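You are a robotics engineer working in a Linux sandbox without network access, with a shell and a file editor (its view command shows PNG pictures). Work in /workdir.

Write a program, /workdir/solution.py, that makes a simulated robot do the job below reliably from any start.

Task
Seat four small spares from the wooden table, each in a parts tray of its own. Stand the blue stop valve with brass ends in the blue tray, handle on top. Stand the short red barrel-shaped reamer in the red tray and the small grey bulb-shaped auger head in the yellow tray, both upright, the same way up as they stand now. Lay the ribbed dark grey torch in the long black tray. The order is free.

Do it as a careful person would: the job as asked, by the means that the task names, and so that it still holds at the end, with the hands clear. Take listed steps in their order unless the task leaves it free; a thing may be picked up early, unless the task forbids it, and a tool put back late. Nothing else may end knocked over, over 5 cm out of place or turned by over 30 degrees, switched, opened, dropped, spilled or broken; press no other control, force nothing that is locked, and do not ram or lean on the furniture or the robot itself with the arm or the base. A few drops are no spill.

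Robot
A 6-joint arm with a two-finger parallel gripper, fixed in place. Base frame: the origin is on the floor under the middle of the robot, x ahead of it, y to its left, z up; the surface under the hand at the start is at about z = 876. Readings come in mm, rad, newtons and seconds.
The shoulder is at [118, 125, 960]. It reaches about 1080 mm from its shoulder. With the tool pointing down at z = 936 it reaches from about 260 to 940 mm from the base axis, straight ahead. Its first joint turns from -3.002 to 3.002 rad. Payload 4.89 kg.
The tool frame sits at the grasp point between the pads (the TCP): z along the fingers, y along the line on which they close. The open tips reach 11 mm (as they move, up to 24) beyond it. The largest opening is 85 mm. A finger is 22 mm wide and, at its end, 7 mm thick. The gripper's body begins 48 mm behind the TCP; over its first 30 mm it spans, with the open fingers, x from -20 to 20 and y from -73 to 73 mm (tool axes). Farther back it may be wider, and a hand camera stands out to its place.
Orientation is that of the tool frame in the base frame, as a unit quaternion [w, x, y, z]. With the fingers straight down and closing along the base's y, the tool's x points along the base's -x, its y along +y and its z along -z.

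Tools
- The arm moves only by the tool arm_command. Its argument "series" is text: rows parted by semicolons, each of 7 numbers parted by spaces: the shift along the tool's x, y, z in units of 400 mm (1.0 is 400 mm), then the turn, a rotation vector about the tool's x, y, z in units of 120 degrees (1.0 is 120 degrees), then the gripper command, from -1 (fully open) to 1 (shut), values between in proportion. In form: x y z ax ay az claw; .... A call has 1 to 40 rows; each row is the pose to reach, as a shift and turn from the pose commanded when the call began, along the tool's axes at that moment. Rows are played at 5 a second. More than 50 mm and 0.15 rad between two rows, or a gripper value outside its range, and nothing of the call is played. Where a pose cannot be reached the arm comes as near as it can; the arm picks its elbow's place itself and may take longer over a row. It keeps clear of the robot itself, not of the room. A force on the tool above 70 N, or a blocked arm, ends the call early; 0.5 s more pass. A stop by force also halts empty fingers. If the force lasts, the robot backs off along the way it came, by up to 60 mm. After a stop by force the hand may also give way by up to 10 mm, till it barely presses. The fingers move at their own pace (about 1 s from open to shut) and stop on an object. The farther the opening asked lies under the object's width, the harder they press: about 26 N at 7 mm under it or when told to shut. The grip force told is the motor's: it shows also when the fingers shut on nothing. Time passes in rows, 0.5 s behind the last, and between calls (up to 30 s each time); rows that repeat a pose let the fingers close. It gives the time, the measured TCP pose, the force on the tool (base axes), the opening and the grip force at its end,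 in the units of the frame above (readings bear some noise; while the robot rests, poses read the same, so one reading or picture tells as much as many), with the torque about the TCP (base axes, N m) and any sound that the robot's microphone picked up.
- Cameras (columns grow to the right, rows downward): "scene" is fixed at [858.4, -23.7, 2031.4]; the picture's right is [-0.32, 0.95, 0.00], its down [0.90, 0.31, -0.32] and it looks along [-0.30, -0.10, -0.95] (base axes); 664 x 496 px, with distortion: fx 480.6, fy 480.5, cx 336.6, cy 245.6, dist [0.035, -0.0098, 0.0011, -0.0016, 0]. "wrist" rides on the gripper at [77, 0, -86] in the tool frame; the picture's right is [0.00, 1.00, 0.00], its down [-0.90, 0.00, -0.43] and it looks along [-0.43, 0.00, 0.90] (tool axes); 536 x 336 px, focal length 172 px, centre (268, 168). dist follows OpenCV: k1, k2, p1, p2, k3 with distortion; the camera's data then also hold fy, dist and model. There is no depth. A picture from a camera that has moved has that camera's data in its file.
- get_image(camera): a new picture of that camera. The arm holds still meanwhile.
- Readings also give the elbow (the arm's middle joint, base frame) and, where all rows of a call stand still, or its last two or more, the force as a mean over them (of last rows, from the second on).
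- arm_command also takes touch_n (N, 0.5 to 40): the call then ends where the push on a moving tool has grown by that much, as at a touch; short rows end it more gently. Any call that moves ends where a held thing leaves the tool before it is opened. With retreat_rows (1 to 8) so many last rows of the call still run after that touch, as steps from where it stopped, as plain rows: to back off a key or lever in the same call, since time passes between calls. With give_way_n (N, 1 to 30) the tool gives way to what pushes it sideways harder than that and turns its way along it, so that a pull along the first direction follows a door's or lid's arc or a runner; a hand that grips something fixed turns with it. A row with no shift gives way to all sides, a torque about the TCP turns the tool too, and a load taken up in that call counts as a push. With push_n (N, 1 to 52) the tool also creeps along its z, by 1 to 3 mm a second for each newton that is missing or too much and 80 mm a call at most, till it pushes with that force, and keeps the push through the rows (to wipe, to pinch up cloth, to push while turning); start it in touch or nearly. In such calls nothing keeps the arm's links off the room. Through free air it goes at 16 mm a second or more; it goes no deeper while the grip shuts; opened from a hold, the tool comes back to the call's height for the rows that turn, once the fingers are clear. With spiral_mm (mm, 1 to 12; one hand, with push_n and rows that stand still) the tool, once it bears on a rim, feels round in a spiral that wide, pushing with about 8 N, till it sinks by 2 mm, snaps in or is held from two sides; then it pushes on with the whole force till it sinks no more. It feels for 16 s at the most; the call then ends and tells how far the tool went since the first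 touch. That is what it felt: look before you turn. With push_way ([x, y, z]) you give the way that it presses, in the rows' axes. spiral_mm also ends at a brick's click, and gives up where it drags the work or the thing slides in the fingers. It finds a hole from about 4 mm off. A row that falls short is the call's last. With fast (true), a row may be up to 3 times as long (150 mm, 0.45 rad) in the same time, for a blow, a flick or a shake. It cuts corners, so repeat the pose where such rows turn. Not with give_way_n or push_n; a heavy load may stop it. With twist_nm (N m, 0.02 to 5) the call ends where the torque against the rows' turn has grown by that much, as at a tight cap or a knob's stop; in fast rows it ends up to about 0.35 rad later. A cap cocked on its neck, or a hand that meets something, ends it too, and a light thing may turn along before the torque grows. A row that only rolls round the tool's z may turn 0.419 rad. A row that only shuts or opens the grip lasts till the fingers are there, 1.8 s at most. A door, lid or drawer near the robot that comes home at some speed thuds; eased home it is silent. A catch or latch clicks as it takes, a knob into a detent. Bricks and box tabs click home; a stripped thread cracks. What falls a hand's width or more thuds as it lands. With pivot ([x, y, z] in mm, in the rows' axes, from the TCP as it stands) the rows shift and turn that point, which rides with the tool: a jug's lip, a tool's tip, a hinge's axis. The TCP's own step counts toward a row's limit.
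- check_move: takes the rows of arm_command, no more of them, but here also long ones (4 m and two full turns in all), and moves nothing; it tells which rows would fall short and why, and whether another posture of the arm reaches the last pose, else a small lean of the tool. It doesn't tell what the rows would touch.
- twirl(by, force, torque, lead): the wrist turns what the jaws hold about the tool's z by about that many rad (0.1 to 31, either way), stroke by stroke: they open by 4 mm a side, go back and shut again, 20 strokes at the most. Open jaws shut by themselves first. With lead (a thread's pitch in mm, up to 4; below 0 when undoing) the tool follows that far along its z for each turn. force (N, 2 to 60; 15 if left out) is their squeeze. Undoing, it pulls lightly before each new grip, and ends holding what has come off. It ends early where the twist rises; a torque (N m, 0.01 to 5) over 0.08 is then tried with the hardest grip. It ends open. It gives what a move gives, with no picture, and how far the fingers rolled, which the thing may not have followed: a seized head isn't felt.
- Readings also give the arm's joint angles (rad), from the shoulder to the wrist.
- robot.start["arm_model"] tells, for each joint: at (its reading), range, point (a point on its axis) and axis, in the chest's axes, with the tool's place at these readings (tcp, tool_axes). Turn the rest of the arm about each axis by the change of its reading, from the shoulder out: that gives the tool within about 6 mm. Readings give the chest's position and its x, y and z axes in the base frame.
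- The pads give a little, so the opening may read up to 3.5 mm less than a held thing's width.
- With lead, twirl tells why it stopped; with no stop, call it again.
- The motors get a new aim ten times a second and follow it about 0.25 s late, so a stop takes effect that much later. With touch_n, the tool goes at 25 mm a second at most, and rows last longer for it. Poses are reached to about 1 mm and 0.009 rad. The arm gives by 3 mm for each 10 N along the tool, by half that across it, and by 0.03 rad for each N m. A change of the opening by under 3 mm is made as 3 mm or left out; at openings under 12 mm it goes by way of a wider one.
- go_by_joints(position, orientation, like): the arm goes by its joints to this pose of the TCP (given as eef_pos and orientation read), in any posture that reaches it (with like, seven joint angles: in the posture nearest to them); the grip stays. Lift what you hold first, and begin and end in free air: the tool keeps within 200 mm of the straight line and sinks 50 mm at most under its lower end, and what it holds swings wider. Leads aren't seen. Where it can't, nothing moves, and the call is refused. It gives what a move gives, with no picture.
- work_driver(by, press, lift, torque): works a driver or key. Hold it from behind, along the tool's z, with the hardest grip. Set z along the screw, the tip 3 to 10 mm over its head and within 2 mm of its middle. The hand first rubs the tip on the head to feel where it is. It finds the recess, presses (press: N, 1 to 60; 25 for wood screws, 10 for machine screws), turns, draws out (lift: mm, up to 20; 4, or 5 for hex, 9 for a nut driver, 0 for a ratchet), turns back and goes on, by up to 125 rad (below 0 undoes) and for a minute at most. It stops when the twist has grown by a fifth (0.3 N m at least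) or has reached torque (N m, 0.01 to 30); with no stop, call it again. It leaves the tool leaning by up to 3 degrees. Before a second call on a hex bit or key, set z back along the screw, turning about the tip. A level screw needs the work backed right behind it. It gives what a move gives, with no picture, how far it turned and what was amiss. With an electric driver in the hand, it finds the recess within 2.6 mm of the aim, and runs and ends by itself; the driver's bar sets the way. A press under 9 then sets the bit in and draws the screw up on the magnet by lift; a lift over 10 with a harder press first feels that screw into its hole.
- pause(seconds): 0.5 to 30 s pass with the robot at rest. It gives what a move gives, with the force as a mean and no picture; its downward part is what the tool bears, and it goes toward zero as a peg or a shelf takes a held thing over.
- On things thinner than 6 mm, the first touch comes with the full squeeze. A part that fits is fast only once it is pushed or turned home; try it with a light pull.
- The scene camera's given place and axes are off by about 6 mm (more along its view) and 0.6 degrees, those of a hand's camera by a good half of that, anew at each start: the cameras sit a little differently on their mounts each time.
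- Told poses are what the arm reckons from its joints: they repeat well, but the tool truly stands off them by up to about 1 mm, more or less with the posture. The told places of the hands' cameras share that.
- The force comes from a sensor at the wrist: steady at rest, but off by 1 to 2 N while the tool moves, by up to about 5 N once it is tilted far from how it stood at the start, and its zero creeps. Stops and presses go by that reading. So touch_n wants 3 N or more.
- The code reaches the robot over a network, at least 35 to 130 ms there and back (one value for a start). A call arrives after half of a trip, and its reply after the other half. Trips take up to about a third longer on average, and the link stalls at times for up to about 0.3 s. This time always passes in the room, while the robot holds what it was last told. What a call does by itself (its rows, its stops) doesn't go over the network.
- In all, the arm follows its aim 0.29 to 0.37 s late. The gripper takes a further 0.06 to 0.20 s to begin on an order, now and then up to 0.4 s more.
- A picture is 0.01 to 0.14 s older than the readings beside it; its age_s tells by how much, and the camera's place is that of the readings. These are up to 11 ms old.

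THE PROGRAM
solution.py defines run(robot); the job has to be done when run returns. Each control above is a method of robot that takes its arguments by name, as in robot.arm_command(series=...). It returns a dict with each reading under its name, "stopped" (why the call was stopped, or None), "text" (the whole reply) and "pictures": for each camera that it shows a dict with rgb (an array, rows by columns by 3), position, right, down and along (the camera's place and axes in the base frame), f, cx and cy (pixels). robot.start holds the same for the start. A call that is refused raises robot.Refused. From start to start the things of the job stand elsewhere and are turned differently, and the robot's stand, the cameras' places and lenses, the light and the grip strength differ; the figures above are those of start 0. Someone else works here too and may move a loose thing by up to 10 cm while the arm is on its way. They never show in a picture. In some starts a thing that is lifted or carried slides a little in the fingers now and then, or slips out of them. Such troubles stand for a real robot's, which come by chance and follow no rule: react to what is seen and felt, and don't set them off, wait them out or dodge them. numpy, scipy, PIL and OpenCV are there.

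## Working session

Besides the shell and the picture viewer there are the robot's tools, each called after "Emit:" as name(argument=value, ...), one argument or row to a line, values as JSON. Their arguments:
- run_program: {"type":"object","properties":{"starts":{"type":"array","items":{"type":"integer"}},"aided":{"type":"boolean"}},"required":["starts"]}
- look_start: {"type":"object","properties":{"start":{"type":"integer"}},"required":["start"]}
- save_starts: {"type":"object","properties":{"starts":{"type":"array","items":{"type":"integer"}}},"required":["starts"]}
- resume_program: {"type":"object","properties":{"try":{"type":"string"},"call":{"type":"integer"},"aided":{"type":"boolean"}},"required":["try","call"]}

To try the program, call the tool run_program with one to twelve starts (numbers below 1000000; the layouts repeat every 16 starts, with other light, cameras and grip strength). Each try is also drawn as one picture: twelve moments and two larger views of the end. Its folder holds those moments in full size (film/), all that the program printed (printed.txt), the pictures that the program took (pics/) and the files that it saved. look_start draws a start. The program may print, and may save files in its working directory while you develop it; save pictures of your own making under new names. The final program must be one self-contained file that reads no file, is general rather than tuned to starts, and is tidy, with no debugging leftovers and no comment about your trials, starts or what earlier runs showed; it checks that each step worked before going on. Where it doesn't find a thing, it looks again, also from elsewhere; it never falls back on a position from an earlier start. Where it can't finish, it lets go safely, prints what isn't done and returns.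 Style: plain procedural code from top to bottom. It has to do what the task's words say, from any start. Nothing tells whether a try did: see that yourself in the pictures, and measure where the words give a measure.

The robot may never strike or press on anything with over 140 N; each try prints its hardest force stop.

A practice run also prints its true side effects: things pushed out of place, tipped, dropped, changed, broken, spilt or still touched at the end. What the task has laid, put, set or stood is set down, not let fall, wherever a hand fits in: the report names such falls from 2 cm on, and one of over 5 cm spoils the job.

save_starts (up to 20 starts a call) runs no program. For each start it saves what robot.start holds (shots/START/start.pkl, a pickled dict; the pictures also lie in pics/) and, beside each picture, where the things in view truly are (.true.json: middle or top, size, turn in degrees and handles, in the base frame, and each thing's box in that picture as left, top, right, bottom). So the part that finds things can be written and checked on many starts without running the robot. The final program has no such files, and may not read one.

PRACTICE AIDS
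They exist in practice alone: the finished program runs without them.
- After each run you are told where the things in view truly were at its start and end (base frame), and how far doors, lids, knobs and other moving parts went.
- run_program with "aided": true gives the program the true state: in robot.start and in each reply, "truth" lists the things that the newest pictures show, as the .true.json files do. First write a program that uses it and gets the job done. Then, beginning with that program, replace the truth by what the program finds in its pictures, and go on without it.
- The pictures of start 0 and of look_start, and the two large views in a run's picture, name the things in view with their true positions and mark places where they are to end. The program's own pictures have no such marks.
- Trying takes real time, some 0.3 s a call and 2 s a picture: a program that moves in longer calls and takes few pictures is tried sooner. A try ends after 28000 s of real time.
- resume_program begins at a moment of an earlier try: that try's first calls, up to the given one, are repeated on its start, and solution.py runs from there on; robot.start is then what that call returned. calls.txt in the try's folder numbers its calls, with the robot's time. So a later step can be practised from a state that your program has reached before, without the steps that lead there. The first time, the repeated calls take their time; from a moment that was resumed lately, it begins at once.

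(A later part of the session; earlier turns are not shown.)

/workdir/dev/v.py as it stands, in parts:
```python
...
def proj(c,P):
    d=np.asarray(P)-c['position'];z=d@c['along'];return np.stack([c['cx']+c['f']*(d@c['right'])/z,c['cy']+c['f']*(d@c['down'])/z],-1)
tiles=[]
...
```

Emit:
run_program(
  starts=[0,2,13],
  aided=true,
)

```text
start 0: the program crashed; ended at 2 s after 2 calls; force stops 0; side effects: none; picture: runs/003_start0/film.png
truly, at the start (base frame, mm): blue stop valve middle [915.0, -100.0, 908.0], turned -90.0 degrees; 25 mm weld cap bin top [420.0, -130.0, 880.0], turned -90.0 degrees; hand reamer middle [894.0, 3.0, 901.0], turned -25.0 degrees; 25 mm weld bend bin top [420.0, 110.0, 880.0], turned -90.0 degrees; auger head middle [641.0, -216.0, 910.0], turned 165.0 degrees; 15 mm brass cap bin top [670.0, -370.0, 880.0], turned -90.0 degrees; inspection torch middle [713.0, -588.0, 895.0], turned -130.0 degrees; black accessory tray top [430.0, -450.0, 912.0], turned -90.0 degrees; twenty-five mm weld cap bin middle [420.0, -130.0, 926.0], turned -90.0 degrees; twenty-five mm weld bend bin middle [420.0, 110.0, 926.0], turned -90.0 degrees; leaflet middle [645.0, 155.0, 876.0], its own corners [[569.0, 32.0, 876.0], [729.0, 38.0, 876.0], [721.0, 278.0, 876.0], [561.0, 272.0, 876.0]], 100% lying open; strap wrench middle [795.0, -121.0, 890.0], turned -94.0 degrees
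truly, at the end (base frame, mm): blue stop valve middle [915.0, -100.0, 908.0], turned -90.0 degrees; 25 mm weld cap bin top [420.0, -130.0, 880.0], turned -90.0 degrees; hand reamer middle [894.0, 3.0, 901.0], turned -25.0 degrees; 25 mm weld bend bin top [420.0, 110.0, 880.0], turned -90.0 degrees; auger head middle [641.0, -216.0, 910.0], turned 165.0 degrees; 15 mm brass cap bin top [670.0, -370.0, 880.0], turned -90.0 degrees; inspection torch middle [713.0, -588.0, 895.0], turned -130.0 degrees; black accessory tray top [430.0, -450.0, 912.0], turned -90.0 degrees; twenty-five mm weld bend bin middle [420.0, 110.0, 926.0], turned -90.0 degrees; leaflet middle [645.0, 155.0, 876.0], its own corners [[569.0, 32.0, 876.0], [729.0, 38.0, 876.0], [721.0, 278.0, 876.0], [561.0, 272.0, 876.0]], 100% lying open; pipe wrench middle [787.0, 149.0, 887.0], turned -82.0 degrees; twenty-five mm weld cap bin middle [420.0, -130.0, 926.0], turned -90.0 degrees; pipe wrench hook jaw middle [809.0, 39.0, 887.0], slid to 0.0 (shut -18.0, open 20.0); battery pack middle [492.0, 464.0, 970.0], turned -114.0 degrees
truly, parts that move: pipe wrench hook jaw slides from -18 (shut) to 20 (open) mm: 0 at the start, 0 to 0 on the way, 0 at the end
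[ 550.  109. 1200.] [550.2, 109.7, 1200.1] None 2.3 [-0.049, -0.009, 0.0, 1.433, 1.424, 1.573, -0.298] 85.3 0.0 [-0.5, -0.1, -0.1] [0.01, -0.08, -0.01] None
Traceback (most recent call last):
  File "solution.py", line 36, in run
    pair('survey',np.array([r*np.cos(az),r*np.sin(az),1200]),[az+yaw,*l],60)
    ~~~~^^^^^^^^^^^^^^^^^^^^^^^^^^^^^^^^^^^^^^^^^^^^^^^^^^^^^^^^^^^^^^^^^^^^
  File "solution.py", line 33, in pair
    move(p-R[:,1]*b/2,att);shot(tag);move(p+R[:,1]*b/2,att);shot(tag)
                           ~~~~^^^^^
  File "solution.py", line 25, in shot
    r=A.robot.get_image(camera=cam); A.data.append((tag,r['pictures'][cam],r.get('truth'),pose(r),r['width']))
                                                                                          ~~~~^^^
  File "solution.py", line 8, in pose
    w,x,y,z=r['orientation']; return np.array(r['eef_pos']),Rot.from_quat([x,y,z,w]).as_matrix()
            ~^^^^^^^^^^^^^^^
KeyError: 'orientation'

start 2: the program crashed; ended at 4 s after 2 calls; force stops 0; side effects: none; picture: runs/003_start2/film.png
truly, at the start (base frame, mm): blue stop valve middle [695.0, -125.0, 908.0], turned -101.0 degrees; 25 mm weld cap bin top [420.0, -80.0, 880.0], turned -90.0 degrees; hand reamer middle [871.0, 128.0, 901.0], turned 158.0 degrees; 25 mm weld bend bin top [420.0, 160.0, 880.0], turned -90.0 degrees; auger head middle [560.0, -152.0, 910.0], turned 13.0 degrees; 15 mm brass cap bin top [670.0, -320.0, 880.0], turned -90.0 degrees; inspection torch middle [713.0, -538.0, 895.0], turned -130.0 degrees; black accessory tray top [430.0, -400.0, 912.0], turned -90.0 degrees; black accessory tray middle [430.0, -400.0, 918.0], turned -90.0 degrees; twenty-five mm weld cap bin middle [420.0, -80.0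, 926.0], turned -90.0 degrees
truly, at the end (base frame, mm): blue stop valve middle [695.0, -125.0, 908.0], turned -101.0 degrees; 25 mm weld cap bin top [420.0, -80.0, 880.0], turned -90.0 degrees; hand reamer middle [871.0, 128.0, 901.0], turned 158.0 degrees; 25 mm weld bend bin top [420.0, 160.0, 880.0], turned -90.0 degrees; auger head middle [560.0, -152.0, 910.0], turned 13.0 degrees; 15 mm brass cap bin top [670.0, -320.0, 880.0], turned -90.0 degrees; inspection torch middle [713.0, -538.0, 895.0], turned -130.0 degrees; black accessory tray top [430.0, -400.0, 912.0], turned -90.0 degrees; twenty-five mm weld bend bin middle [420.0, 160.0, 926.0], turned -90.0 degrees; leaflet middle [645.0, 205.0, 876.0], its own corners [[569.0, 82.0, 876.0], [729.0, 88.0, 876.0], [721.0, 328.0, 876.0], [561.0, 322.0, 876.0]], 100% lying open; twenty-five mm weld cap bin middle [420.0, -80.0, 926.0], turned -90.0 degrees; stop valve knob middle [695.0, -125.0, 954.0], turned to 0.0 degrees (shut 0.0, open 90.0); pipe wrench middle [787.0, 199.0, 887.0], turned -82.0 degrees; pipe wrench hook jaw middle [809.0, 89.0, 887.0], slid to 0.0 (shut -18.0, open 20.0); strap wrench middle [795.0, -71.0, 890.0], turned -94.0 degrees
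truly, parts that move: stop valve knob turns from 0 (shut) to 90 (open) degrees: 0 at the start, 0 to 0 on the way, 0 at the end; pipe wrench hook jaw slides from -18 (shut) to 20 (open) mm: 0 at the start, 0 to 0 on the way, 0 at the end
[ 550.  109. 1200.] [549.4, 110.1, 1200.1] None 4.0 [-0.051, -0.012, 0.0, 1.436, 1.428, 1.569, -0.3] 85.2 0.0 [-1.1, -1.0, 0.3] [0.15, -0.16, 0.0] None
Traceback (most recent call last):
  File "solution.py", line 36, in run
    pair('survey',np.array([r*np.cos(az),r*np.sin(az),1200]),[az+yaw,*l],60)
    ~~~~^^^^^^^^^^^^^^^^^^^^^^^^^^^^^^^^^^^^^^^^^^^^^^^^^^^^^^^^^^^^^^^^^^^^
  File "solution.py", line 33, in pair
    move(p-R[:,1]*b/2,att);shot(tag);move(p+R[:,1]*b/2,att);shot(tag)
                           ~~~~^^^^^
  File "solution.py", line 25, in shot
    r=A.robot.get_image(camera=cam); A.data.append((tag,r['pictures'][cam],r.get('truth'),pose(r),r['width']))
                                                                                          ~~~~^^^
  File "solution.py", line 8, in pose
    w,x,y,z=r['orientation']; return np.array(r['eef_pos']),Rot.from_quat([x,y,z,w]).as_matrix()
            ~^^^^^^^^^^^^^^^
KeyError: 'orientation'

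start 13: the program crashed; ended at 3 s after 2 calls; force stops 0; side effects: none; picture: runs/003_start13/film.png
truly, at the start (base frame, mm): blue stop valve middle [880.0, 43.0, 908.0], turned -83.0 degrees; 25 mm weld cap bin top [420.0, -130.0, 880.0], turned -90.0 degrees; hand reamer middle [972.0, 227.0, 901.0], turned 108.0 degrees; 25 mm weld bend bin top [420.0, 110.0, 880.0], turned -90.0 degrees; auger head middle [559.0, -113.0, 910.0], turned -9.0 degrees; 15 mm brass cap bin top [670.0, -370.0, 880.0], turned -90.0 degrees; inspection torch middle [713.0, -588.0, 895.0], turned -130.0 degrees; black accessory tray top [430.0, -450.0, 912.0], turned -90.0 degrees; twenty-five mm weld cap bin middle [420.0, -130.0, 926.0], turned -90.0 degrees; twenty-five mm weld bend bin middle [420.0, 110.0, 926.0], turned -90.0 degrees; black accessory tray middle [430.0, -450.0, 918.0], turned -90.0 degrees; fifteen mm brass cap bin middle [670.0, -370.0, 926.0], turned -90.0 degrees
truly, at the end (base frame, mm): blue stop valve middle [880.0, 43.0, 908.0], turned -83.0 degrees; 25 mm weld cap bin top [420.0, -130.0, 880.0], turned -90.0 degrees; hand reamer middle [972.0, 227.0, 901.0], turned 108.0 degrees; 25 mm weld bend bin top [420.0, 110.0, 880.0], turned -90.0 degrees; auger head middle [559.0, -113.0, 910.0], turned -9.0 degrees; 15 mm brass cap bin top [670.0, -370.0, 880.0], turned -90.0 degrees; inspection torch middle [713.0, -588.0, 895.0], turned -130.0 degrees; black accessory tray top [430.0, -450.0, 912.0], turned -90.0 degrees; twenty-five mm weld bend bin middle [420.0, 110.0, 926.0], turned -90.0 degrees; leaflet middle [645.0, 155.0, 876.0], its own corners [[569.0, 32.0, 876.0], [729.0, 38.0, 876.0], [721.0, 278.0, 876.0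], [561.0, 272.0, 876.0]], 100% lying open; pipe wrench middle [787.0, 149.0, 887.0], turned -82.0 degrees; twenty-five mm weld cap bin middle [420.0, -130.0, 926.0], turned -90.0 degrees; pipe wrench hook jaw middle [809.0, 39.0, 887.0], slid to 0.0 (shut -18.0, open 20.0); stop valve knob middle [880.0, 43.0, 954.0], turned to 0.0 degrees (shut 0.0, open 90.0); battery pack middle [492.0, 464.0, 970.0], turned -114.0 degrees
truly, parts that move: pipe wrench hook jaw slides from -18 (shut) to 20 (open) mm: 0 at the start, 0 to 0 on the way, 0 at the end; stop valve knob turns from 0 (shut) to 90 (open) degrees: 0 at the start, 0 to 0 on the way, 0 at the end
[ 550.  109. 1200.] [549.8, 109.4, 1199.8] None 3.2 [-0.051, -0.012, 0.0, 1.438, 1.431, 1.569, -0.3] 85.1 0.0 [-0.8, -0.5, -0.2] [0.06, -0.11, 0.02] None
Traceback (most recent call last):
  File "solution.py", line 36, in run
    pair('survey',np.array([r*np.cos(az),r*np.sin(az),1200]),[az+yaw,*l],60)
    ~~~~^^^^^^^^^^^^^^^^^^^^^^^^^^^^^^^^^^^^^^^^^^^^^^^^^^^^^^^^^^^^^^^^^^^^
  File "solution.py", line 33, in pair
    move(p-R[:,1]*b/2,att);shot(tag);move(p+R[:,1]*b/2,att);shot(tag)
                           ~~~~^^^^^
  File "solution.py", line 25, in shot
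    r=A.robot.get_image(camera=cam); A.data.append((tag,r['pictures'][cam],r.get('truth'),pose(r),r['width']))
                                                                                          ~~~~^^^
  File "solution.py", line 8, in pose
    w,x,y,z=r['orientation']; return np.array(r['eef_pos']),Rot.from_quat([x,y,z,w]).as_matrix()
            ~^^^^^^^^^^^^^^^
KeyError: 'orientation'
```

```bash
cd /workdir; sed -i "s/r.get('truth'),pose(r),r\['width'\]))/r.get('truth'),pose(A.r),A.r['width']))/; s/^    print(np.round(p),r\['eef_pos'\]\(.*\))$/    print(np.round(p),r['eef_pos']\1,file=open('log.txt','a'))/" solution.py dev/core0.py; grep -n "print\|append" solution.py; grep -h "black accessory tray" -r runs/003_start2/pics/*.json shots/*/pics/*.true.json | grep -o '{"name": "black accessory tray", "centre[^}]*}' | head -1
```

```text
20:        rows.append(np.r_[R0.T@(p-p0)*s/400,Rot.from_matrix(R0.T@R).as_rotvec()/np.radians(120),A.g])
22:    print(np.round(p),r['eef_pos'],r['stopped'],r['time'],r['joint angles'],r['width'],r['grip_force'],r['ft_force'],r['torque'],r.get('sound'),file=open('log.txt','a'))
25:    r=A.robot.get_image(camera=cam); A.data.append((tag,r['pictures'][cam],r.get('truth'),pose(A.r),A.r['width']))
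29:    A.data.append(('start',robot.start['pictures']['scene'],robot.start['truth'],pose(robot.start),85))
{"name": "black accessory tray", "centre": [430.0, -450.0, 918.0], "size": [320.0, 220.0, 85.0], "yaw": -90.0, "tilt": 0, "foot_top_z": [876.0, 961.0], "box": [425, 185, 506, 274]}
```

Emit:
run_program(
  starts=[0,2,13],
  aided=true,
)

```text
start 0: the program ran to its end; ended at 57 s after 45 calls; force stops 0; side effects: none; picture: runs/004_start0/film.png
truly, at the start (base frame, mm): blue stop valve middle [915.0, -100.0, 908.0], turned -90.0 degrees; 25 mm weld cap bin top [420.0, -130.0, 880.0], turned -90.0 degrees; hand reamer middle [894.0, 3.0, 901.0], turned -25.0 degrees; 25 mm weld bend bin top [420.0, 110.0, 880.0], turned -90.0 degrees; auger head middle [641.0, -216.0, 910.0], turned 165.0 degrees; 15 mm brass cap bin top [670.0, -370.0, 880.0], turned -90.0 degrees; inspection torch middle [713.0, -588.0, 895.0], turned -130.0 degrees; black accessory tray top [430.0, -450.0, 912.0], turned -90.0 degrees; twenty-five mm weld cap bin middle [420.0, -130.0, 926.0], turned -90.0 degrees; twenty-five mm weld bend bin middle [420.0, 110.0, 926.0], turned -90.0 degrees; leaflet middle [645.0, 155.0, 876.0], its own corners [[569.0, 32.0, 876.0], [729.0, 38.0, 876.0], [721.0, 278.0, 876.0], [561.0, 272.0, 876.0]], 100% lying open; strap wrench middle [795.0, -121.0, 890.0], turned -94.0 degrees
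truly, at the end (base frame, mm): blue stop valve middle [915.0, -100.0, 908.0], turned -90.0 degrees; 25 mm weld cap bin top [420.0, -130.0, 880.0], turned -90.0 degrees; hand reamer middle [894.0, 3.0, 901.0], turned -25.0 degrees; 25 mm weld bend bin top [420.0, 110.0, 880.0], turned -90.0 degrees; auger head middle [641.0, -216.0, 910.0], turned 165.0 degrees; 15 mm brass cap bin top [670.0, -370.0, 880.0], turned -90.0 degrees; inspection torch middle [713.0, -588.0, 895.0], turned -130.0 degrees; black accessory tray top [430.0, -450.0, 912.0], turned -90.0 degrees; fifteen mm brass cap bin middle [670.0, -370.0, 926.0], turned -90.0 degrees; strap wrench middle [795.0, -121.0, 890.0], turned -94.0 degrees; twenty-five mm weld cap bin middle [420.0, -130.0, 926.0], turned -90.0 degrees; stop valve knob middle [915.0, -100.0, 954.0], turned to 0.0 degrees (shut 0.0, open 90.0); hand tube bender middle [910.0, -297.0, 890.0], turned -102.0 degrees; black accessory tray middle [430.0, -450.0, 918.0], turned -90.0 degrees; pipe wrench hook jaw middle [809.0, 39.0, 887.0], slid to 0.0 (shut -18.0, open 20.0); hand tube bender arm middle [956.0, -322.0, 893.0], turned to 0.0 degrees (shut 0.0, open 170.0)
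truly, parts that move: pipe wrench hook jaw slides from -18 (shut) to 20 (open) mm: 0 at the start, 0 to 0 on the way, 0 at the end; cordless deburrer trigger slides from 0 (shut) to 5 (open) mm: -0 at the start, -0 to -0 on the way, -0 at the end; stop valve knob turns from 0 (shut) to 90 (open) degrees: 0 at the start, 0 to 0 on the way, 0 at the end; drain gun trigger slides from 0 (shut) to 5 (open) mm: -0 at the start, -0 to -0 on the way, -0 at the end; drain gun drum turns from 0 (shut) to 360 (open) degrees: -0 at the start, -0 to -0 on the way, -0 at the end; battery tester test key slides from 0 (shut) to 5 (open) mm: -0 at the start, -0 to -0 on the way, -0 at the end; hand tube bender arm turns from 0 (shut) to 170 (open) degrees: 0 at the start, 0 to 0 on the way, 0 at the end; black listening case right latch turns from 0 (shut) to 170 (open) degrees: 170 at the start, 170 to 170 on the way, 170 at the end

start 2: the program ran to its end; ended at 70 s after 45 calls; force stops 0; side effects: none; picture: runs/004_start2/film.png
truly, at the start (base frame, mm): blue stop valve middle [695.0, -125.0, 908.0], turned -101.0 degrees; 25 mm weld cap bin top [420.0, -80.0, 880.0], turned -90.0 degrees; hand reamer middle [871.0, 128.0, 901.0], turned 158.0 degrees; 25 mm weld bend bin top [420.0, 160.0, 880.0], turned -90.0 degrees; auger head middle [560.0, -152.0, 910.0], turned 13.0 degrees; 15 mm brass cap bin top [670.0, -320.0, 880.0], turned -90.0 degrees; inspection torch middle [713.0, -538.0, 895.0], turned -130.0 degrees; black accessory tray top [430.0, -400.0, 912.0], turned -90.0 degrees; black accessory tray middle [430.0, -400.0, 918.0], turned -90.0 degrees; twenty-five mm weld cap bin middle [420.0, -80.0, 926.0], turned -90.0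 degrees
truly, at the end (base frame, mm): blue stop valve middle [695.0, -125.0, 908.0], turned -101.0 degrees; 25 mm weld cap bin top [420.0, -80.0, 880.0], turned -90.0 degrees; hand reamer middle [871.0, 128.0, 901.0], turned 158.0 degrees; 25 mm weld bend bin top [420.0, 160.0, 880.0], turned -90.0 degrees; auger head middle [560.0, -152.0, 910.0], turned 13.0 degrees; 15 mm brass cap bin top [670.0, -320.0, 880.0], turned -90.0 degrees; inspection torch middle [713.0, -538.0, 895.0], turned -130.0 degrees; black accessory tray top [430.0, -400.0, 912.0], turned -90.0 degrees; stop valve knob middle [695.0, -125.0, 954.0], turned to 0.0 degrees (shut 0.0, open 90.0); twenty-five mm weld cap bin middle [420.0, -80.0, 926.0], turned -90.0 degrees; fifteen mm brass cap bin middle [670.0, -320.0, 926.0], turned -90.0 degrees; strap wrench middle [795.0, -71.0, 890.0], turned -94.0 degrees; black accessory tray middle [430.0, -400.0, 918.0], turned -90.0 degrees; twenty-five mm weld bend bin middle [420.0, 160.0, 926.0], turned -90.0 degrees; pipe wrench hook jaw middle [809.0, 89.0, 887.0], slid to 0.0 (shut -18.0, open 20.0); leaflet middle [645.0, 205.0, 876.0], its own corners [[569.0, 82.0, 876.0], [729.0, 88.0, 876.0], [721.0, 328.0, 876.0], [561.0, 322.0, 876.0]], 100% lying open
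truly, parts that move: stop valve knob turns from 0 (shut) to 90 (open) degrees: 0 at the start, 0 to 0 on the way, 0 at the end; pipe wrench hook jaw slides from -18 (shut) to 20 (open) mm: 0 at the start, 0 to 0 on the way, 0 at the end; drain gun trigger slides from 0 (shut) to 5 (open) mm: -0 at the start, -0 to -0 on the way, -0 at the end; drain gun drum turns from 0 (shut) to 360 (open) degrees: -0 at the start, -0 to -0 on the way, -0 at the end; battery tester test key slides from 0 (shut) to 5 (open) mm: -0 at the start, -0 to -0 on the way, -0 at the end; hand tube bender arm turns from 0 (shut) to 170 (open) degrees: 0 at the start, 0 to 0 on the way, 0 at the end; black listening case right latch turns from 0 (shut) to 170 (open) degrees: 170 at the start, 170 to 170 on the way, 170 at the end; aluminium pipe wrench hook jaw slides from -24 (shut) to 28 (open) mm: 0 at the start, 0 to 0 on the way, 0 at the end

start 13: the program ran to its end; ended at 63 s after 45 calls; force stops 0; side effects: none; picture: runs/004_start13/film.png
truly, at the start (base frame, mm): blue stop valve middle [880.0, 43.0, 908.0], turned -83.0 degrees; 25 mm weld cap bin top [420.0, -130.0, 880.0], turned -90.0 degrees; hand reamer middle [972.0, 227.0, 901.0], turned 108.0 degrees; 25 mm weld bend bin top [420.0, 110.0, 880.0], turned -90.0 degrees; auger head middle [559.0, -113.0, 910.0], turned -9.0 degrees; 15 mm brass cap bin top [670.0, -370.0, 880.0], turned -90.0 degrees; inspection torch middle [713.0, -588.0, 895.0], turned -130.0 degrees; black accessory tray top [430.0, -450.0, 912.0], turned -90.0 degrees; twenty-five mm weld cap bin middle [420.0, -130.0, 926.0], turned -90.0 degrees; twenty-five mm weld bend bin middle [420.0, 110.0, 926.0], turned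 -90.0 degrees; black accessory tray middle [430.0, -450.0, 918.0], turned -90.0 degrees; fifteen mm brass cap bin middle [670.0, -370.0, 926.0], turned -90.0 degrees
truly, at the end (base frame, mm): blue stop valve middle [880.0, 43.0, 908.0], turned -83.0 degrees; 25 mm weld cap bin top [420.0, -130.0, 880.0], turned -90.0 degrees; hand reamer middle [972.0, 227.0, 901.0], turned 108.0 degrees; 25 mm weld bend bin top [420.0, 110.0, 880.0], turned -90.0 degrees; auger head middle [559.0, -113.0, 910.0], turned -9.0 degrees; 15 mm brass cap bin top [670.0, -370.0, 880.0], turned -90.0 degrees; inspection torch middle [713.0, -588.0, 895.0], turned -130.0 degrees; black accessory tray top [430.0, -450.0, 912.0], turned -90.0 degrees; twenty-five mm weld cap bin middle [420.0, -130.0, 926.0], turned -90.0 degrees; twenty-five mm weld bend bin middle [420.0, 110.0, 926.0], turned -90.0 degrees; strap wrench middle [795.0, -121.0, 890.0], turned -94.0 degrees; leaflet middle [645.0, 155.0, 876.0], its own corners [[569.0, 32.0, 876.0], [729.0, 38.0, 876.0], [721.0, 278.0, 876.0], [561.0, 272.0, 876.0]], 100% lying open; fifteen mm brass cap bin middle [670.0, -370.0, 926.0], turned -90.0 degrees; pipe wrench hook jaw middle [809.0, 39.0, 887.0], slid to 0.0 (shut -18.0, open 20.0); pipe wrench middle [787.0, 149.0, 887.0], turned -82.0 degrees; stop valve knob middle [880.0, 43.0, 954.0], turned to 0.0 degrees (shut 0.0, open 90.0)
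truly, parts that move: pipe wrench hook jaw slides from -18 (shut) to 20 (open) mm: 0 at the start, 0 to 0 on the way, 0 at the end; stop valve knob turns from 0 (shut) to 90 (open) degrees: 0 at the start, 0 to 0 on the way, 0 at the end; drain gun trigger slides from 0 (shut) to 5 (open) mm: -0 at the start, -0 to -0 on the way, -0 at the end; drain gun drum turns from 0 (shut) to 360 (open) degrees: -0 at the start, -0 to -0 on the way, -0 at the end; battery tester test key slides from 0 (shut) to 5 (open) mm: -0 at the start, -0 to -0 on the way, -0 at the end; hand tube bender arm turns from 0 (shut) to 170 (open) degrees: 0 at the start, 0 to 0 on the way, 0 at the end; black listening case right latch turns from 0 (shut) to 170 (open) degrees: 170 at the start, 170 to 170 on the way, 170 at the end; aluminium pipe wrench hook jaw slides from -24 (shut) to 28 (open) mm: 0 at the start, 0 to 0 on the way, 0 at the end
```

```bash
cd /workdir; cat > dev/vis0.py <<'E'
import numpy as np,cv2,pickle
from scipy.spatial.transform import Rotation as Rot
from scipy.optimize import least_squares
TABLE=876.
def rot(v): return Rot.from_rotvec(v).as_matrix()
def make_view(p,hand):
    K=np.array([[p['f'],0,p['cx']],[0,p.get('fy',p['f']),p['cy']],[0,0,1.]])
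    rgb=np.ascontiguousarray(p['rgb'])
    if p.get('dist') is not None: rgb=cv2.undistort(rgb,K,np.array(p['dist'],float))
    ok=np.ones(rgb.shape[:2],np.uint8)
    if hand:
        h,w=ok.shape
        for s in(-1,1):
            cv2.fillPoly(ok,[np.int32([[w/2+s*x,y] for x,y in((50,190),(90,190),(112,240),(268,300),(268,340),(0,340),(0,285),(50,285))])],0)
    R=np.array([p['right'],p['down'],p['along']],float)
    return dict(rgb=rgb,K=K,ok=ok,told=(np.array(p['position'],float),R),pos=np.array(p['position'],float),R=R,hand=hand)
def mounted(v,m):
    p,R=v['told'];return dict(v,pos=p+m[:3]@R,R=rot(m[3:]/100)@R)
def project(v,P):
    q=(P-v['pos'])@(v['K']@v['R']).T;return q[...,:2]/np.maximum(q[...,2:],1)
def on_plane(v,uv,z):
    d=np.c_[uv,np.ones(len(uv))]@np.linalg.inv(v['K']).T@v['R'];return v['pos']+d*((z-v['pos'][2])/d[:,2:])
def plan_view(v,im,org,cell,size,z):
    H=v['K']@v['R']@np.array([[cell,0,org[0]-v['pos'][0]],[0,cell,org[1]-v['pos'][1]],[0,0,z-v['pos'][2]]])
    out=cv2.warpPerspective(im,H,size,flags=cv2.INTER_LINEAR|cv2.WARP_INVERSE_MAP)
    return out
def calibrate(V,verbose=True):
    org,cell,size=np.array([250,-900.]),2.,(500,700)
    ims=[];oks=[]
    gx,gy=np.meshgrid(org[0]+cell*np.arange(size[0]),org[1]+cell*np.arange(size[1]))
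    for v in V:
        g=plan_view(v,np.log(v['rgb'].mean(2).astype(np.float32)+10),org,cell,size,TABLE)
        g=cv2.GaussianBlur(g,(0,0),1)-cv2.GaussianBlur(g,(0,0),4)
        g/=np.sqrt(cv2.GaussianBlur(g*g,(0,0),6)+1e-4)
        ims.append(g);
        oks.append(cv2.erode(plan_view(v,v['ok'],org,cell,size,TABLE),np.ones((25,25)))*(np.hypot(gx-v['pos'][0],gy-v['pos'][1])<1.1*(v['pos'][2]-TABLE)))
    pairs=[]
    for i in range(len(V)):
        for j in range(i):
            a=[];b=[]
            for r,c in np.argwhere((oks[i]*oks[j])[::16,::16])*16:
                if min(r,c)<20 or r>size[1]-21 or c>size[0]-21: continue
                m=cv2.matchTemplate(ims[j][r-20:r+21,c-20:c+21],ims[i][r-11:r+12,c-11:c+12],cv2.TM_CCOEFF_NORMED)
                y,x=np.unravel_index(m.argmax(),m.shape)
                if m[y,x]<.75 or min(x,y)==0 or max(x,y)==18: continue
                sub=lambda l,c,r:(l-r)/(2*(l-2*c+r)-1e-9)
                a.append([c,r]);b.append([c+x-9+sub(*m[y,x-1:x+2]),r+y-9+sub(*m[y-1:y+2,x])])
            if len(a)>5:
                f=lambda v,p:project(v,np.c_[org+cell*np.array(p),np.full(len(p),TABLE)])
                pairs.append((i,j,f(V[i],a),f(V[j],b)))
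    def res(m):
        W=[mounted(v,m[:6]) for v in V]
        return np.concatenate([(on_plane(W[i],a,TABLE+m[6])-on_plane(W[j],b,TABLE+m[6]))[:,:2].ravel() for i,j,a,b in pairs]+[m*[.3,.3,.3,2,2,2,0]])
    s=least_squares(res,np.zeros(7),loss='cauchy',f_scale=2.)
    s=least_squares(res,s.x,loss='cauchy',f_scale=.7)
    if verbose: print(len(pairs),len(s.fun)//2,'before',np.median(abs(res(np.zeros(7)))).round(2),'after',np.median(abs(s.fun)).round(2),s.x.round(2))
    return s.x
def load(run):
    D=pickle.load(open(f'runs/{run}/data.pkl','rb'))
    return [dict(make_view(p,tag not in('start','scene')),tag=tag,truth={t['name']:t for t in tr},tool=ps,width=w) for tag,p,tr,ps,w in D]
E
cat > dev/t1.py <<'E'
from vis0 import *
import time
for r in ('004_start0','004_start2','004_start13'):
    V=load(r);t=time.time()
    calibrate([v for v in V if v['tag']=='survey']);print(time.time()-t)
    calibrate([v for v in V if v['tag']=='survey'][::2])
    m=calibrate([v for v in V if v['hand']])
    v=V[1];p,R=v['tool'];print((v['pos']-p)@R,(v['R']@R).round(3).tolist())
    w=mounted(v,m[:6]);p,R=v['tool']
    tips=np.array([[x,y,11] for x in(-11,11) for y in(-49.6,-42.6,42.6,49.6)])@R.T+p
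    print(project(w,tips).round(1).tolist())
    im=np.median([v['rgb'] for v in V if v['hand']],axis=0).astype(np.uint8)[180:260,170:366,::-1]
    im=cv2.resize(im,None,fx=6,fy=6,interpolation=cv2.INTER_CUBIC)
    for u in project(w,tips): cv2.circle(im,tuple(((u-[170,180]+.5)*6).astype(int)),3,(0,255,0),-1)
    for u in project(v,tips): cv2.circle(im,tuple(((u-[170,180]+.5)*6).astype(int)),3,(0,0,255),-1)
    cv2.imwrite(f'pics/f_{r}.png',im)
cv2.imwrite('pics/a.png',np.vstack([cv2.imread(f'pics/f_{r}.png')[:280] for r in ('004_start0','004_start2','004_start13')]))
E
PYTHONPATH=dev python3 dev/t1.py
```

```text
Traceback (most recent call last):
  File "/workdir/dev/t1.py", line 1, in <module>
    from vis0 import *
  File "/workdir/dev/vis0.py", line 1, in <module>
    import numpy as np,cv2,pickle
ModuleNotFoundError: No module named 'cv2'
```

View /workdir/pics/a.png

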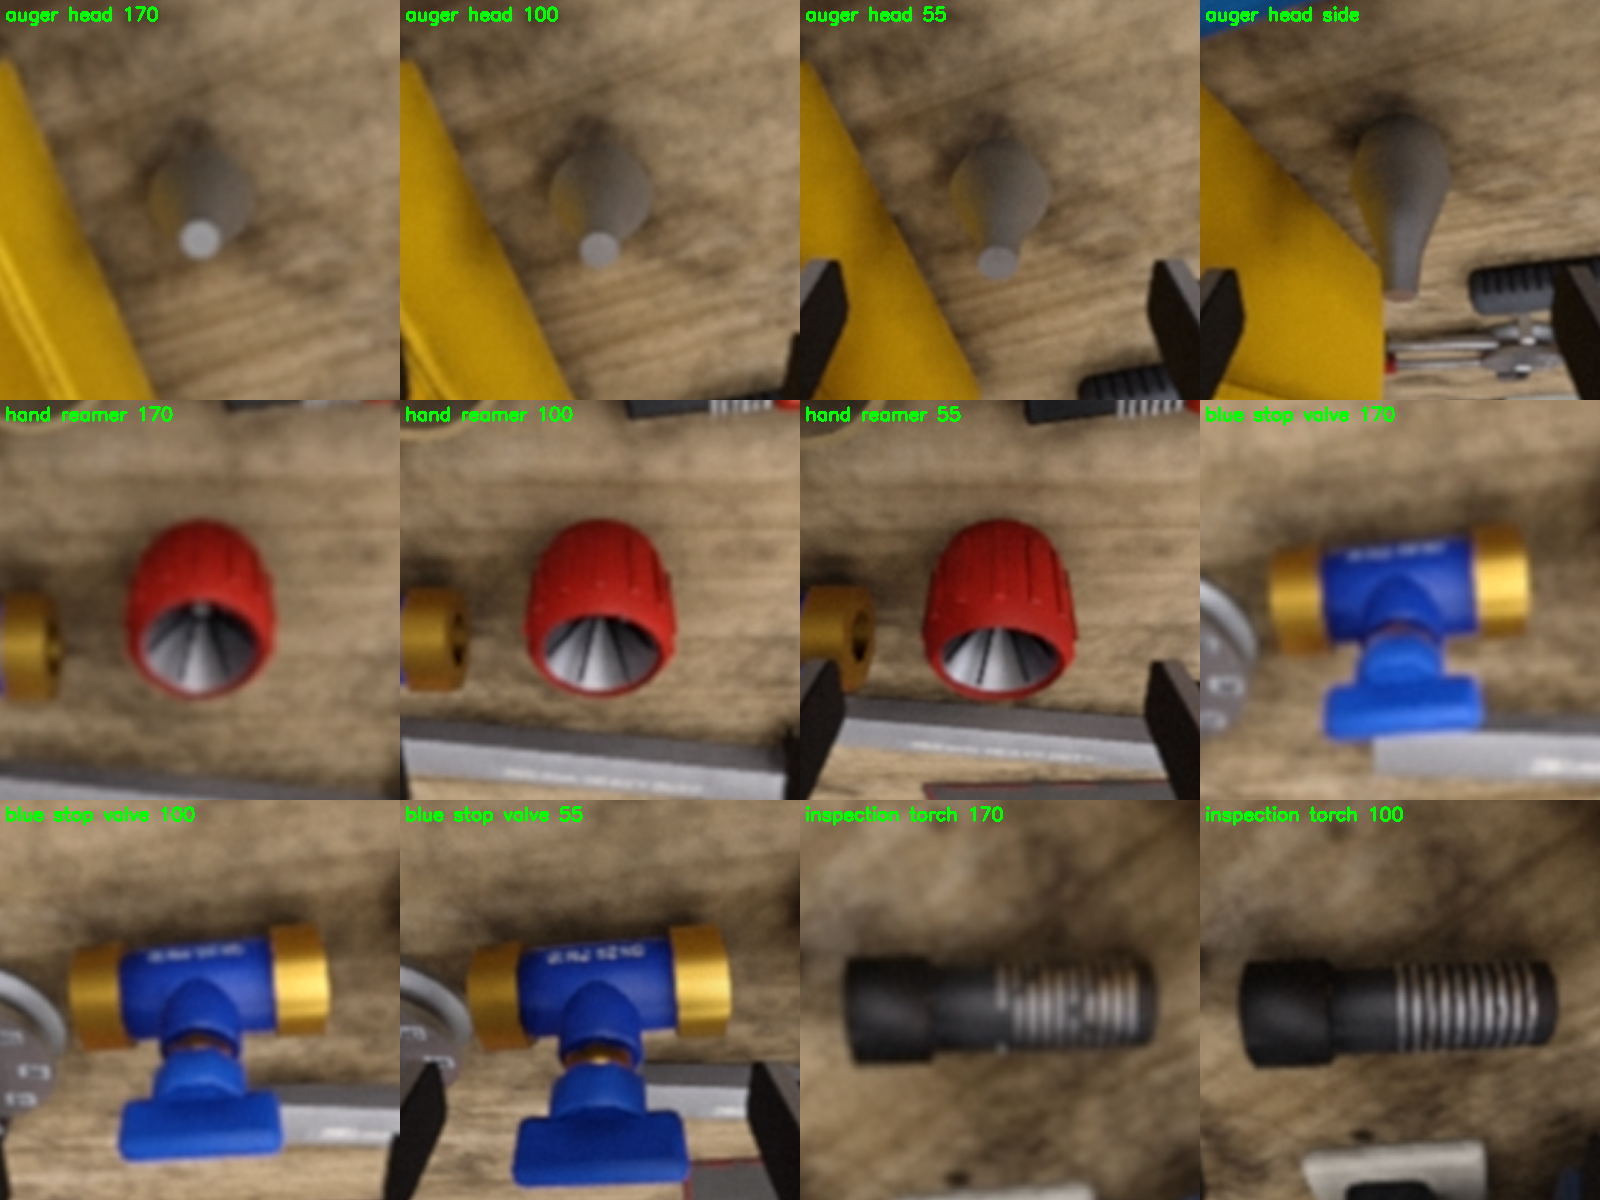

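```bash
cd /workdir; python3 dev/t1.py
```

```text
62 4369 before 2.99 after 0.42 [ 3.75 -0.58  0.03 -0.58  0.47  0.03  1.11]
2.930824041366577
15 714 before 3.8 after 0.35 [ 4.   -1.47  3.27 -0.6   0.49  0.06 -2.74]
175 8750 before 2.39 after 0.48 [ 3.01 -0.97 -0.62 -0.45  0.34 -0.01  1.83]
[ 76.39215672   0.96274628 -86.18312777] [[0.002, 1.0, -0.002], [-0.902, 0.001, -0.431], [-0.431, 0.003, 0.902]]
[[195.1, 220.4], [204.6, 220.4], [320.8, 220.5], [330.4, 220.5], [189.2, 195.3], [199.5, 195.3], [325.1, 195.4], [335.4, 195.4]]
57 3582 before 2.39 after 0.36 [ 1.31 -0.06  0.29 -0.31  0.43 -0.35  4.18]
2.5766313076019287
13 545 before 3.83 after 0.32 [ 1.22 -0.91  2.12 -0.26  0.39 -0.36  2.34]
166 7734 before 2.19 after 0.38 [ 0.45 -1.57  2.74 -0.15  0.24 -0.35  1.63]
[ 75.79878382  -1.21235083 -86.45030119] [[-0.001, 1.0, -0.001], [-0.903, -0.002, -0.431], [-0.431, 0.0, 0.903]]
[[200.3, 221.7], [210.1, 221.7], [329.4, 221.1], [339.2, 221.1], [194.5, 196.1], [205.1, 196.0], [334.4, 195.4], [345.0, 195.3]]
60 4591 before 1.77 after 0.3 [ 2.41  1.5  -2.86 -0.17 -0.2   0.06  4.09]
2.5178604125976562
13 737 before 2.37 after 0.26 [ 2.54  0.92 -0.97 -0.17 -0.2   0.09  1.91]
165 8993 before 1.82 after 0.33 [ 1.83  1.08 -2.47 -0.1  -0.31  0.04  3.78]
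[ 76.67061678  -1.27648478 -86.50437624] [[-0.001, 1.0, -0.0], [-0.902, -0.001, -0.431], [-0.431, -0.0, 0.902]]
[[200.3, 216.4], [209.7, 216.4], [323.7, 216.3], [333.1, 216.3], [194.9, 191.6], [205.1, 191.6], [328.2, 191.5], [338.3, 191.4]]
```

View /workdir/pics/a.png

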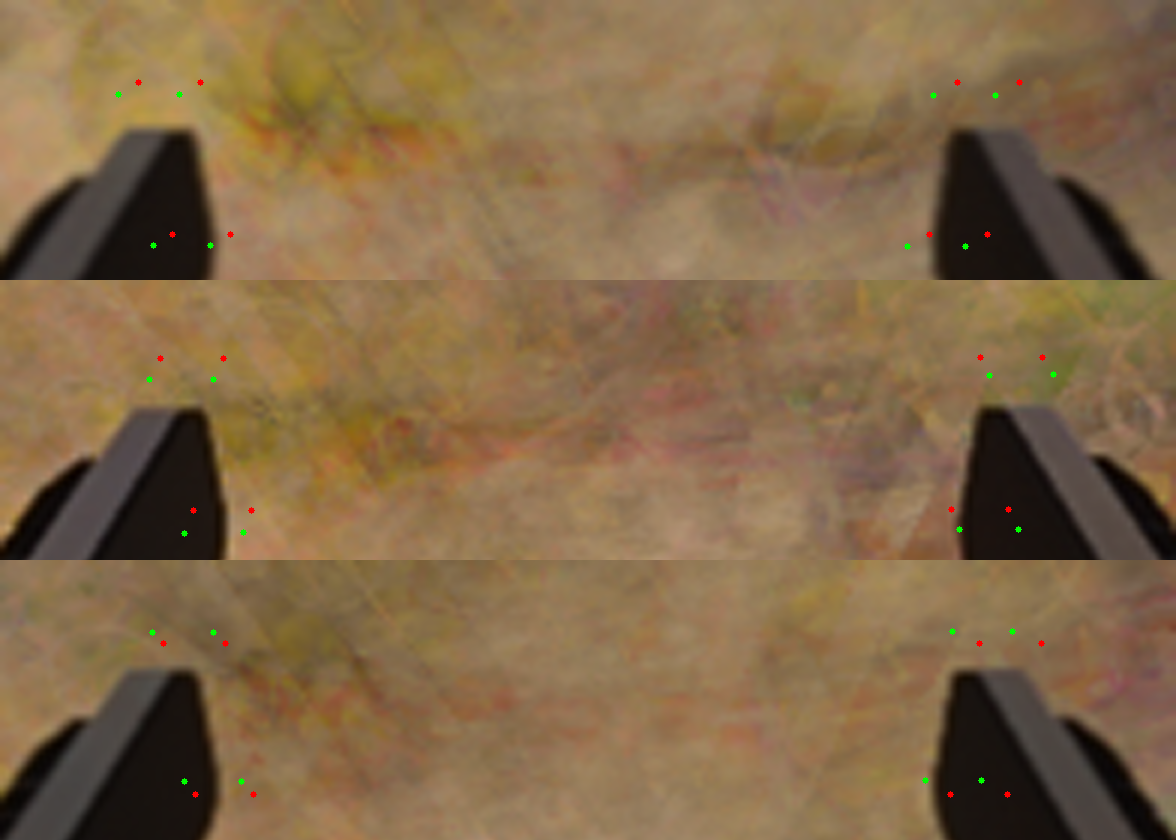

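```bash
cd /workdir; cat >> dev/vis0.py <<'E'
def stereo(a,b):
    base=b['pos']-a['pos']
    if base@a['R'][0]<0: a,b,base=b,a,-base
    B=np.linalg.norm(base);x=base/B;y=np.cross(a['R'][2],x);y/=np.linalg.norm(y);R=np.array([x,y,np.cross(x,y)])
    nd=int(np.ceil(a['K'][0,0]*B/90/16))*16
    K=a['K']+[[0,0,nd],[0,0,0],[0,0,0]];h,w=a['ok'].shape
    warp=lambda v,im:cv2.warpPerspective(im,K@R@v['R'].T@np.linalg.inv(v['K']),(w+nd,h))
    sg=cv2.StereoSGBM_create(0,nd,5,P1=400,P2=2400,disp12MaxDiff=1,preFilterCap=31,uniquenessRatio=15,speckleWindowSize=80,speckleRange=1,mode=cv2.STEREO_SGBM_MODE_HH)
    A,Bm=warp(a,a['rgb']),warp(b,b['rgb'])
    d=sg.compute(A,Bm).astype(np.float32)/16
    u,v=np.meshgrid(np.arange(w+nd,dtype=np.float32),np.arange(h,dtype=np.float32))
    ok=(d>4)&(warp(a,a['ok'])>0)&(cv2.remap(warp(b,b['ok']),u-d,v,cv2.INTER_NEAREST)>0)
    ga=A.mean(2).astype(np.float32);gb=cv2.remap(Bm.mean(2).astype(np.float32),u-d,v,cv2.INTER_LINEAR)
    m=lambda x:cv2.blur(x,(7,7))
    xa,xb=[cv2.Sobel(g,cv2.CV_32F,1,0)/8 for g in(ga,gb)]
    ok&=m(xa*xb)>.7*np.sqrt((m(xa*xa)+.3)*(m(xb*xb)+.3))
    P=a['pos']+(np.stack([u,v,u*0+1],-1)[ok]@np.linalg.inv(K).T*(K[0,0]*B/d[ok])[:,None])@R
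    return P
def hmap(P,org,size,cell,top):
    H=np.full(size,-100.,np.float32);ij=((P[:,:2]-org)/cell).astype(int);k=((ij>=0)&(ij<size)).all(1)
    np.maximum.at(H,(ij[k,0],ij[k,1]),P[k,2]-TABLE)
    im=cv2.applyColorMap(np.clip((H+10)/top*255,0,255).astype(np.uint8),cv2.COLORMAP_TURBO);im[H<-50]=0;return im
E
cat > dev/t2.py <<'E'
from vis0 import *
import time
V=load('004_start13')
S=[v for v in V if v['tag']=='survey'];t=time.time()
P=np.vstack([stereo(S[i],S[i+1]) for i in range(0,len(S),2)]);print(time.time()-t)
a=cv2.resize(hmap(P,[250,-900],(225,350),4,250),None,fx=4,fy=4,interpolation=0)[:720]
T=[]
for n in ('hand reamer','blue stop valve','inspection torch','auger head'):
    S=[v for v in V if v['tag']==n];c=np.array(S[0]['truth'][n]['centre'][:2])
    T.append(cv2.resize(hmap(stereo(*S[:2]),c-175,(175,175),2,130),None,fx=2,fy=2,interpolation=0))
cv2.imwrite('pics/a.png',np.vstack([a,np.hstack(T)]))
E
python3 dev/t2.py
```

```text
0.8815217018127441
```

View /workdir/pics/a.png

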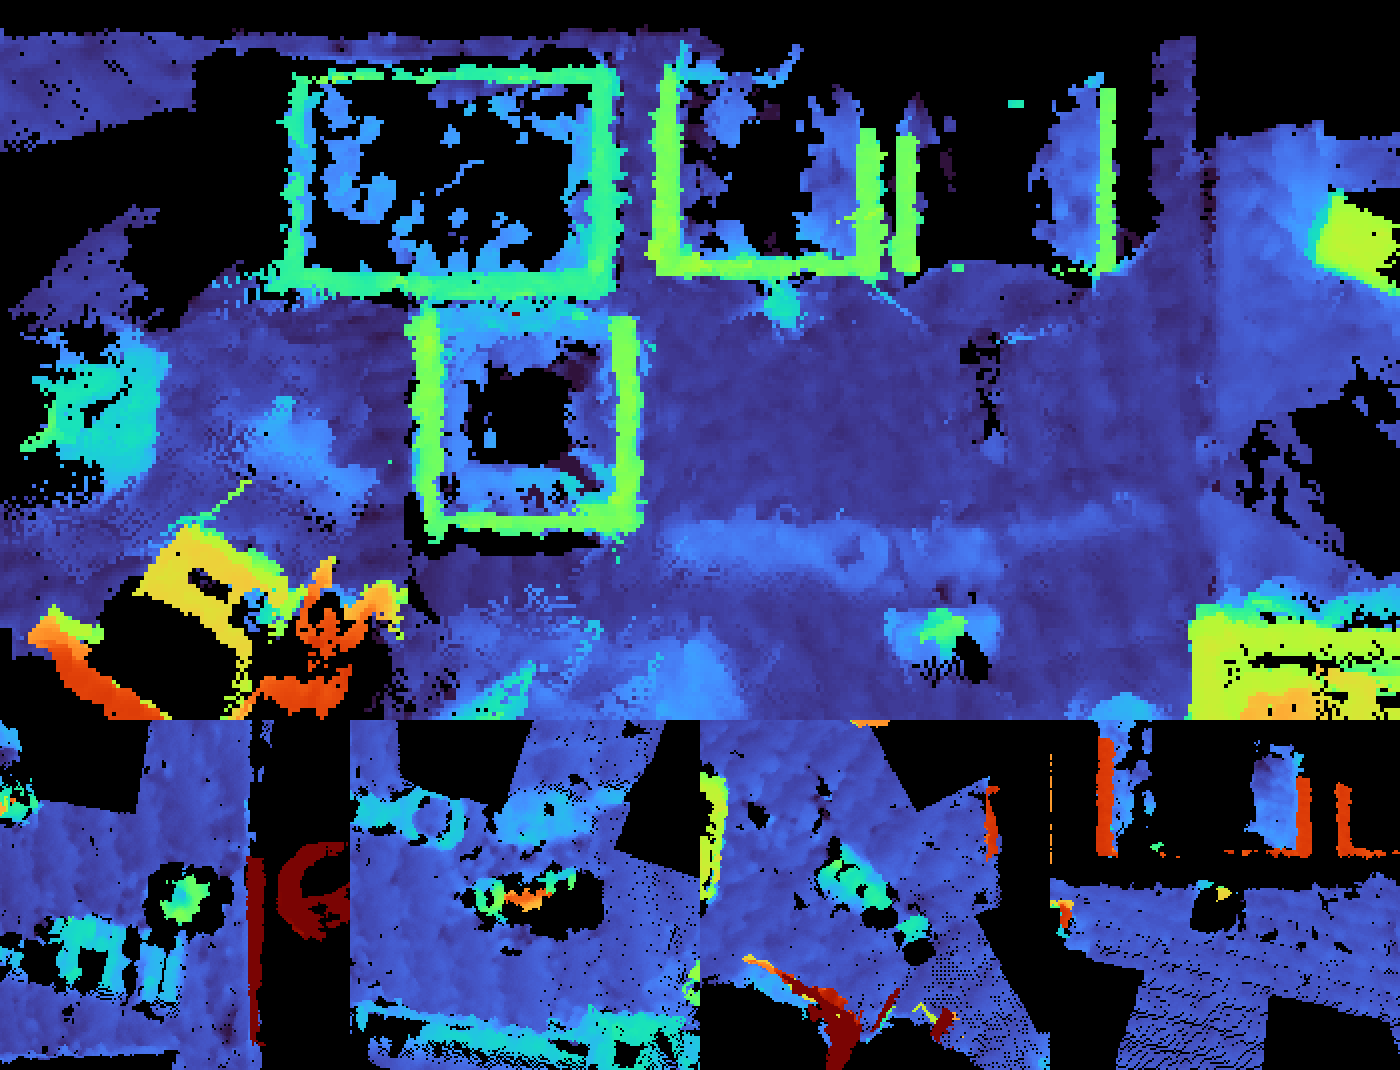

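```bash
cd /workdir; cat >> dev/vis0.py <<'E'
from scipy.ndimage import map_coordinates
from scipy.optimize import minimize
def sample(im,uv): 
    s=uv.shape[:-1];u=np.float32(uv).reshape(-1,2);n=len(u);k=-n%1000
    u=np.vstack([u,np.zeros((k,2),np.float32)]).reshape(-1,1000,2)
    o=cv2.remap(im,u,None,cv2.INTER_LINEAR,borderMode=cv2.BORDER_REPLICATE);return o.reshape(-1,*im.shape[2:])[:n].reshape(s+im.shape[2:])
def finger_fit(V,tool,width,zt=6.5,xw=11,th=7,xb=None):
    v=V[0];p,R=tool;xb=xw if xb is None else xb
    g=np.sqrt(np.median([w['rgb'].mean(2) for w in V],axis=0)).astype(np.float32)
    g=cv2.GaussianBlur(g,(0,0),.7)
    h=width/2;t=np.linspace(.15,.85,10)[:,None];P=[];N=[]
    for s in(-1,1):
        c=np.array([[xw,s*(h+th),zt-10],[xw,s*(h+th),zt],[xw,s*h,zt],[-xb,s*h,zt],[-xb,s*h,zt-25]])@R.T+p
        for a,b in zip(c,c[1:]):
            d=project(v,b)-project(v,a);P.append(a+t*(b-a));N.append(np.tile(-s*np.array([d[1],-d[0]])/np.hypot(*d),(10,1)))
    P=np.vstack(P);N=np.vstack(N)
    def cost(m):
        u=project(mounted(v,np.r_[m[:3],0,0,m[3]]),P)
        return -np.mean(sample(g,u+N)-sample(g,u-N))+.002*m@m
    best=min((np.array([x,y,z,0.]) for x in range(-8,9) for y in range(-8,9) for z in(-4,0,4)),key=cost)
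    r=minimize(cost,best,method='Nelder-Mead',options=dict(initial_simplex=np.vstack([best,best+np.eye(4)*.7])))
    return np.r_[r.x[:3],0,0,r.x[3]],-r.fun
E
cat > dev/t3.py <<'E'
from vis0 import *
np.set_printoptions(precision=2,suppress=True)
sets=[]
for r in ('004_start0','004_start2','004_start13'):
    V=[v for v in load(r) if v['hand']];sets.append((V,V[0]['tool'],V[0]['width']))
import glob
for f in sorted(glob.glob('shots/*/start.pkl')):
    d=pickle.load(open(f,'rb'));w,x,y,z=d['orientation']
    sets.append(([make_view(d['pictures']['wrist'],True)],(np.array(d['eef_pos']),Rot.from_quat([x,y,z,w]).as_matrix()),d['width']))
for zt,xw,th,xb in((6.5,11,7,11),(6.5,11,6.5,9),(6.5,11,7.5,11),(8,10,7,10),(4,11,7,11)):
    o=[finger_fit(*s,zt,xw,th,xb) for s in sets];M=np.array([m for m,c in o])[3:]
    print(zt,xw,th,xb,'score',np.mean([c for m,c in o[:3]]).round(3),np.mean([c for m,c in o]).round(3),'mean',M.mean(0),'sd',M.std(0));print('   ',[m for m,c in o[:3]])
E
python3 dev/t3.py
```

```text
6.5 11 7 11 score 2.306 2.468 mean [ 1.37 -0.85 -2.66  0.    0.   -0.63] sd [1.74 2.47 2.36 0.   0.   1.17]
    [array([ 0.76, -3.  , -2.67,  0.  ,  0.  , -0.07]), array([ 1.05, -2.46,  0.03,  0.  ,  0.  ,  0.13]), array([ 3.05, -0.37, -2.26,  0.  ,  0.  ,  0.15])]
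6.5 11 6.5 9 score 2.798 2.826 mean [ 1.87 -1.29 -2.39  0.    0.   -0.92] sd [2.4  2.37 2.22 0.   0.   1.89]
    [array([ 0.77, -3.06, -2.92,  0.  ,  0.  , -0.05]), array([ 1.11, -3.02, -0.58,  0.  ,  0.  , -0.02]), array([ 3.06, -0.77, -2.65,  0.  ,  0.  ,  0.07])]
6.5 11 7.5 11 score 2.254 2.413 mean [ 1.11 -0.99 -1.53  0.    0.   -0.22] sd [1.3  2.56 3.3  0.   0.   0.53]
    [array([ 0.66, -3.01, -2.64,  0.  ,  0.  , -0.06]), array([ 1.19, -2.7 , -0.42,  0.  ,  0.  , -0.14]), array([ 3.07, -0.7 , -2.63,  0.  ,  0.  ,  0.11])]
8 10 7 10 score 2.869 3.008 mean [ 1.11 -0.98 -2.56  0.    0.   -0.61] sd [1.88 2.28 2.72 0.   0.   1.15]
    [array([ 0.77, -2.8 , -1.15,  0.  ,  0.  , -0.04]), array([ 1.08, -2.8 ,  1.1 ,  0.  ,  0.  ,  0.02]), array([ 3.04, -0.55, -1.05,  0.  ,  0.  ,  0.04])]
4 11 7 11 score 2.292 2.427 mean [ 0.97 -0.5  -3.5   0.    0.   -0.95] sd [1.94 2.12 3.32 0.   0.   1.79]
    [array([ 0.75, -1.85, -4.57,  0.  ,  0.  , -0.06]), array([ 1.07, -1.33, -2.17,  0.  ,  0.  ,  0.09]), array([ 3.03,  0.76, -4.55,  0.  ,  0.  ,  0.17])]
```

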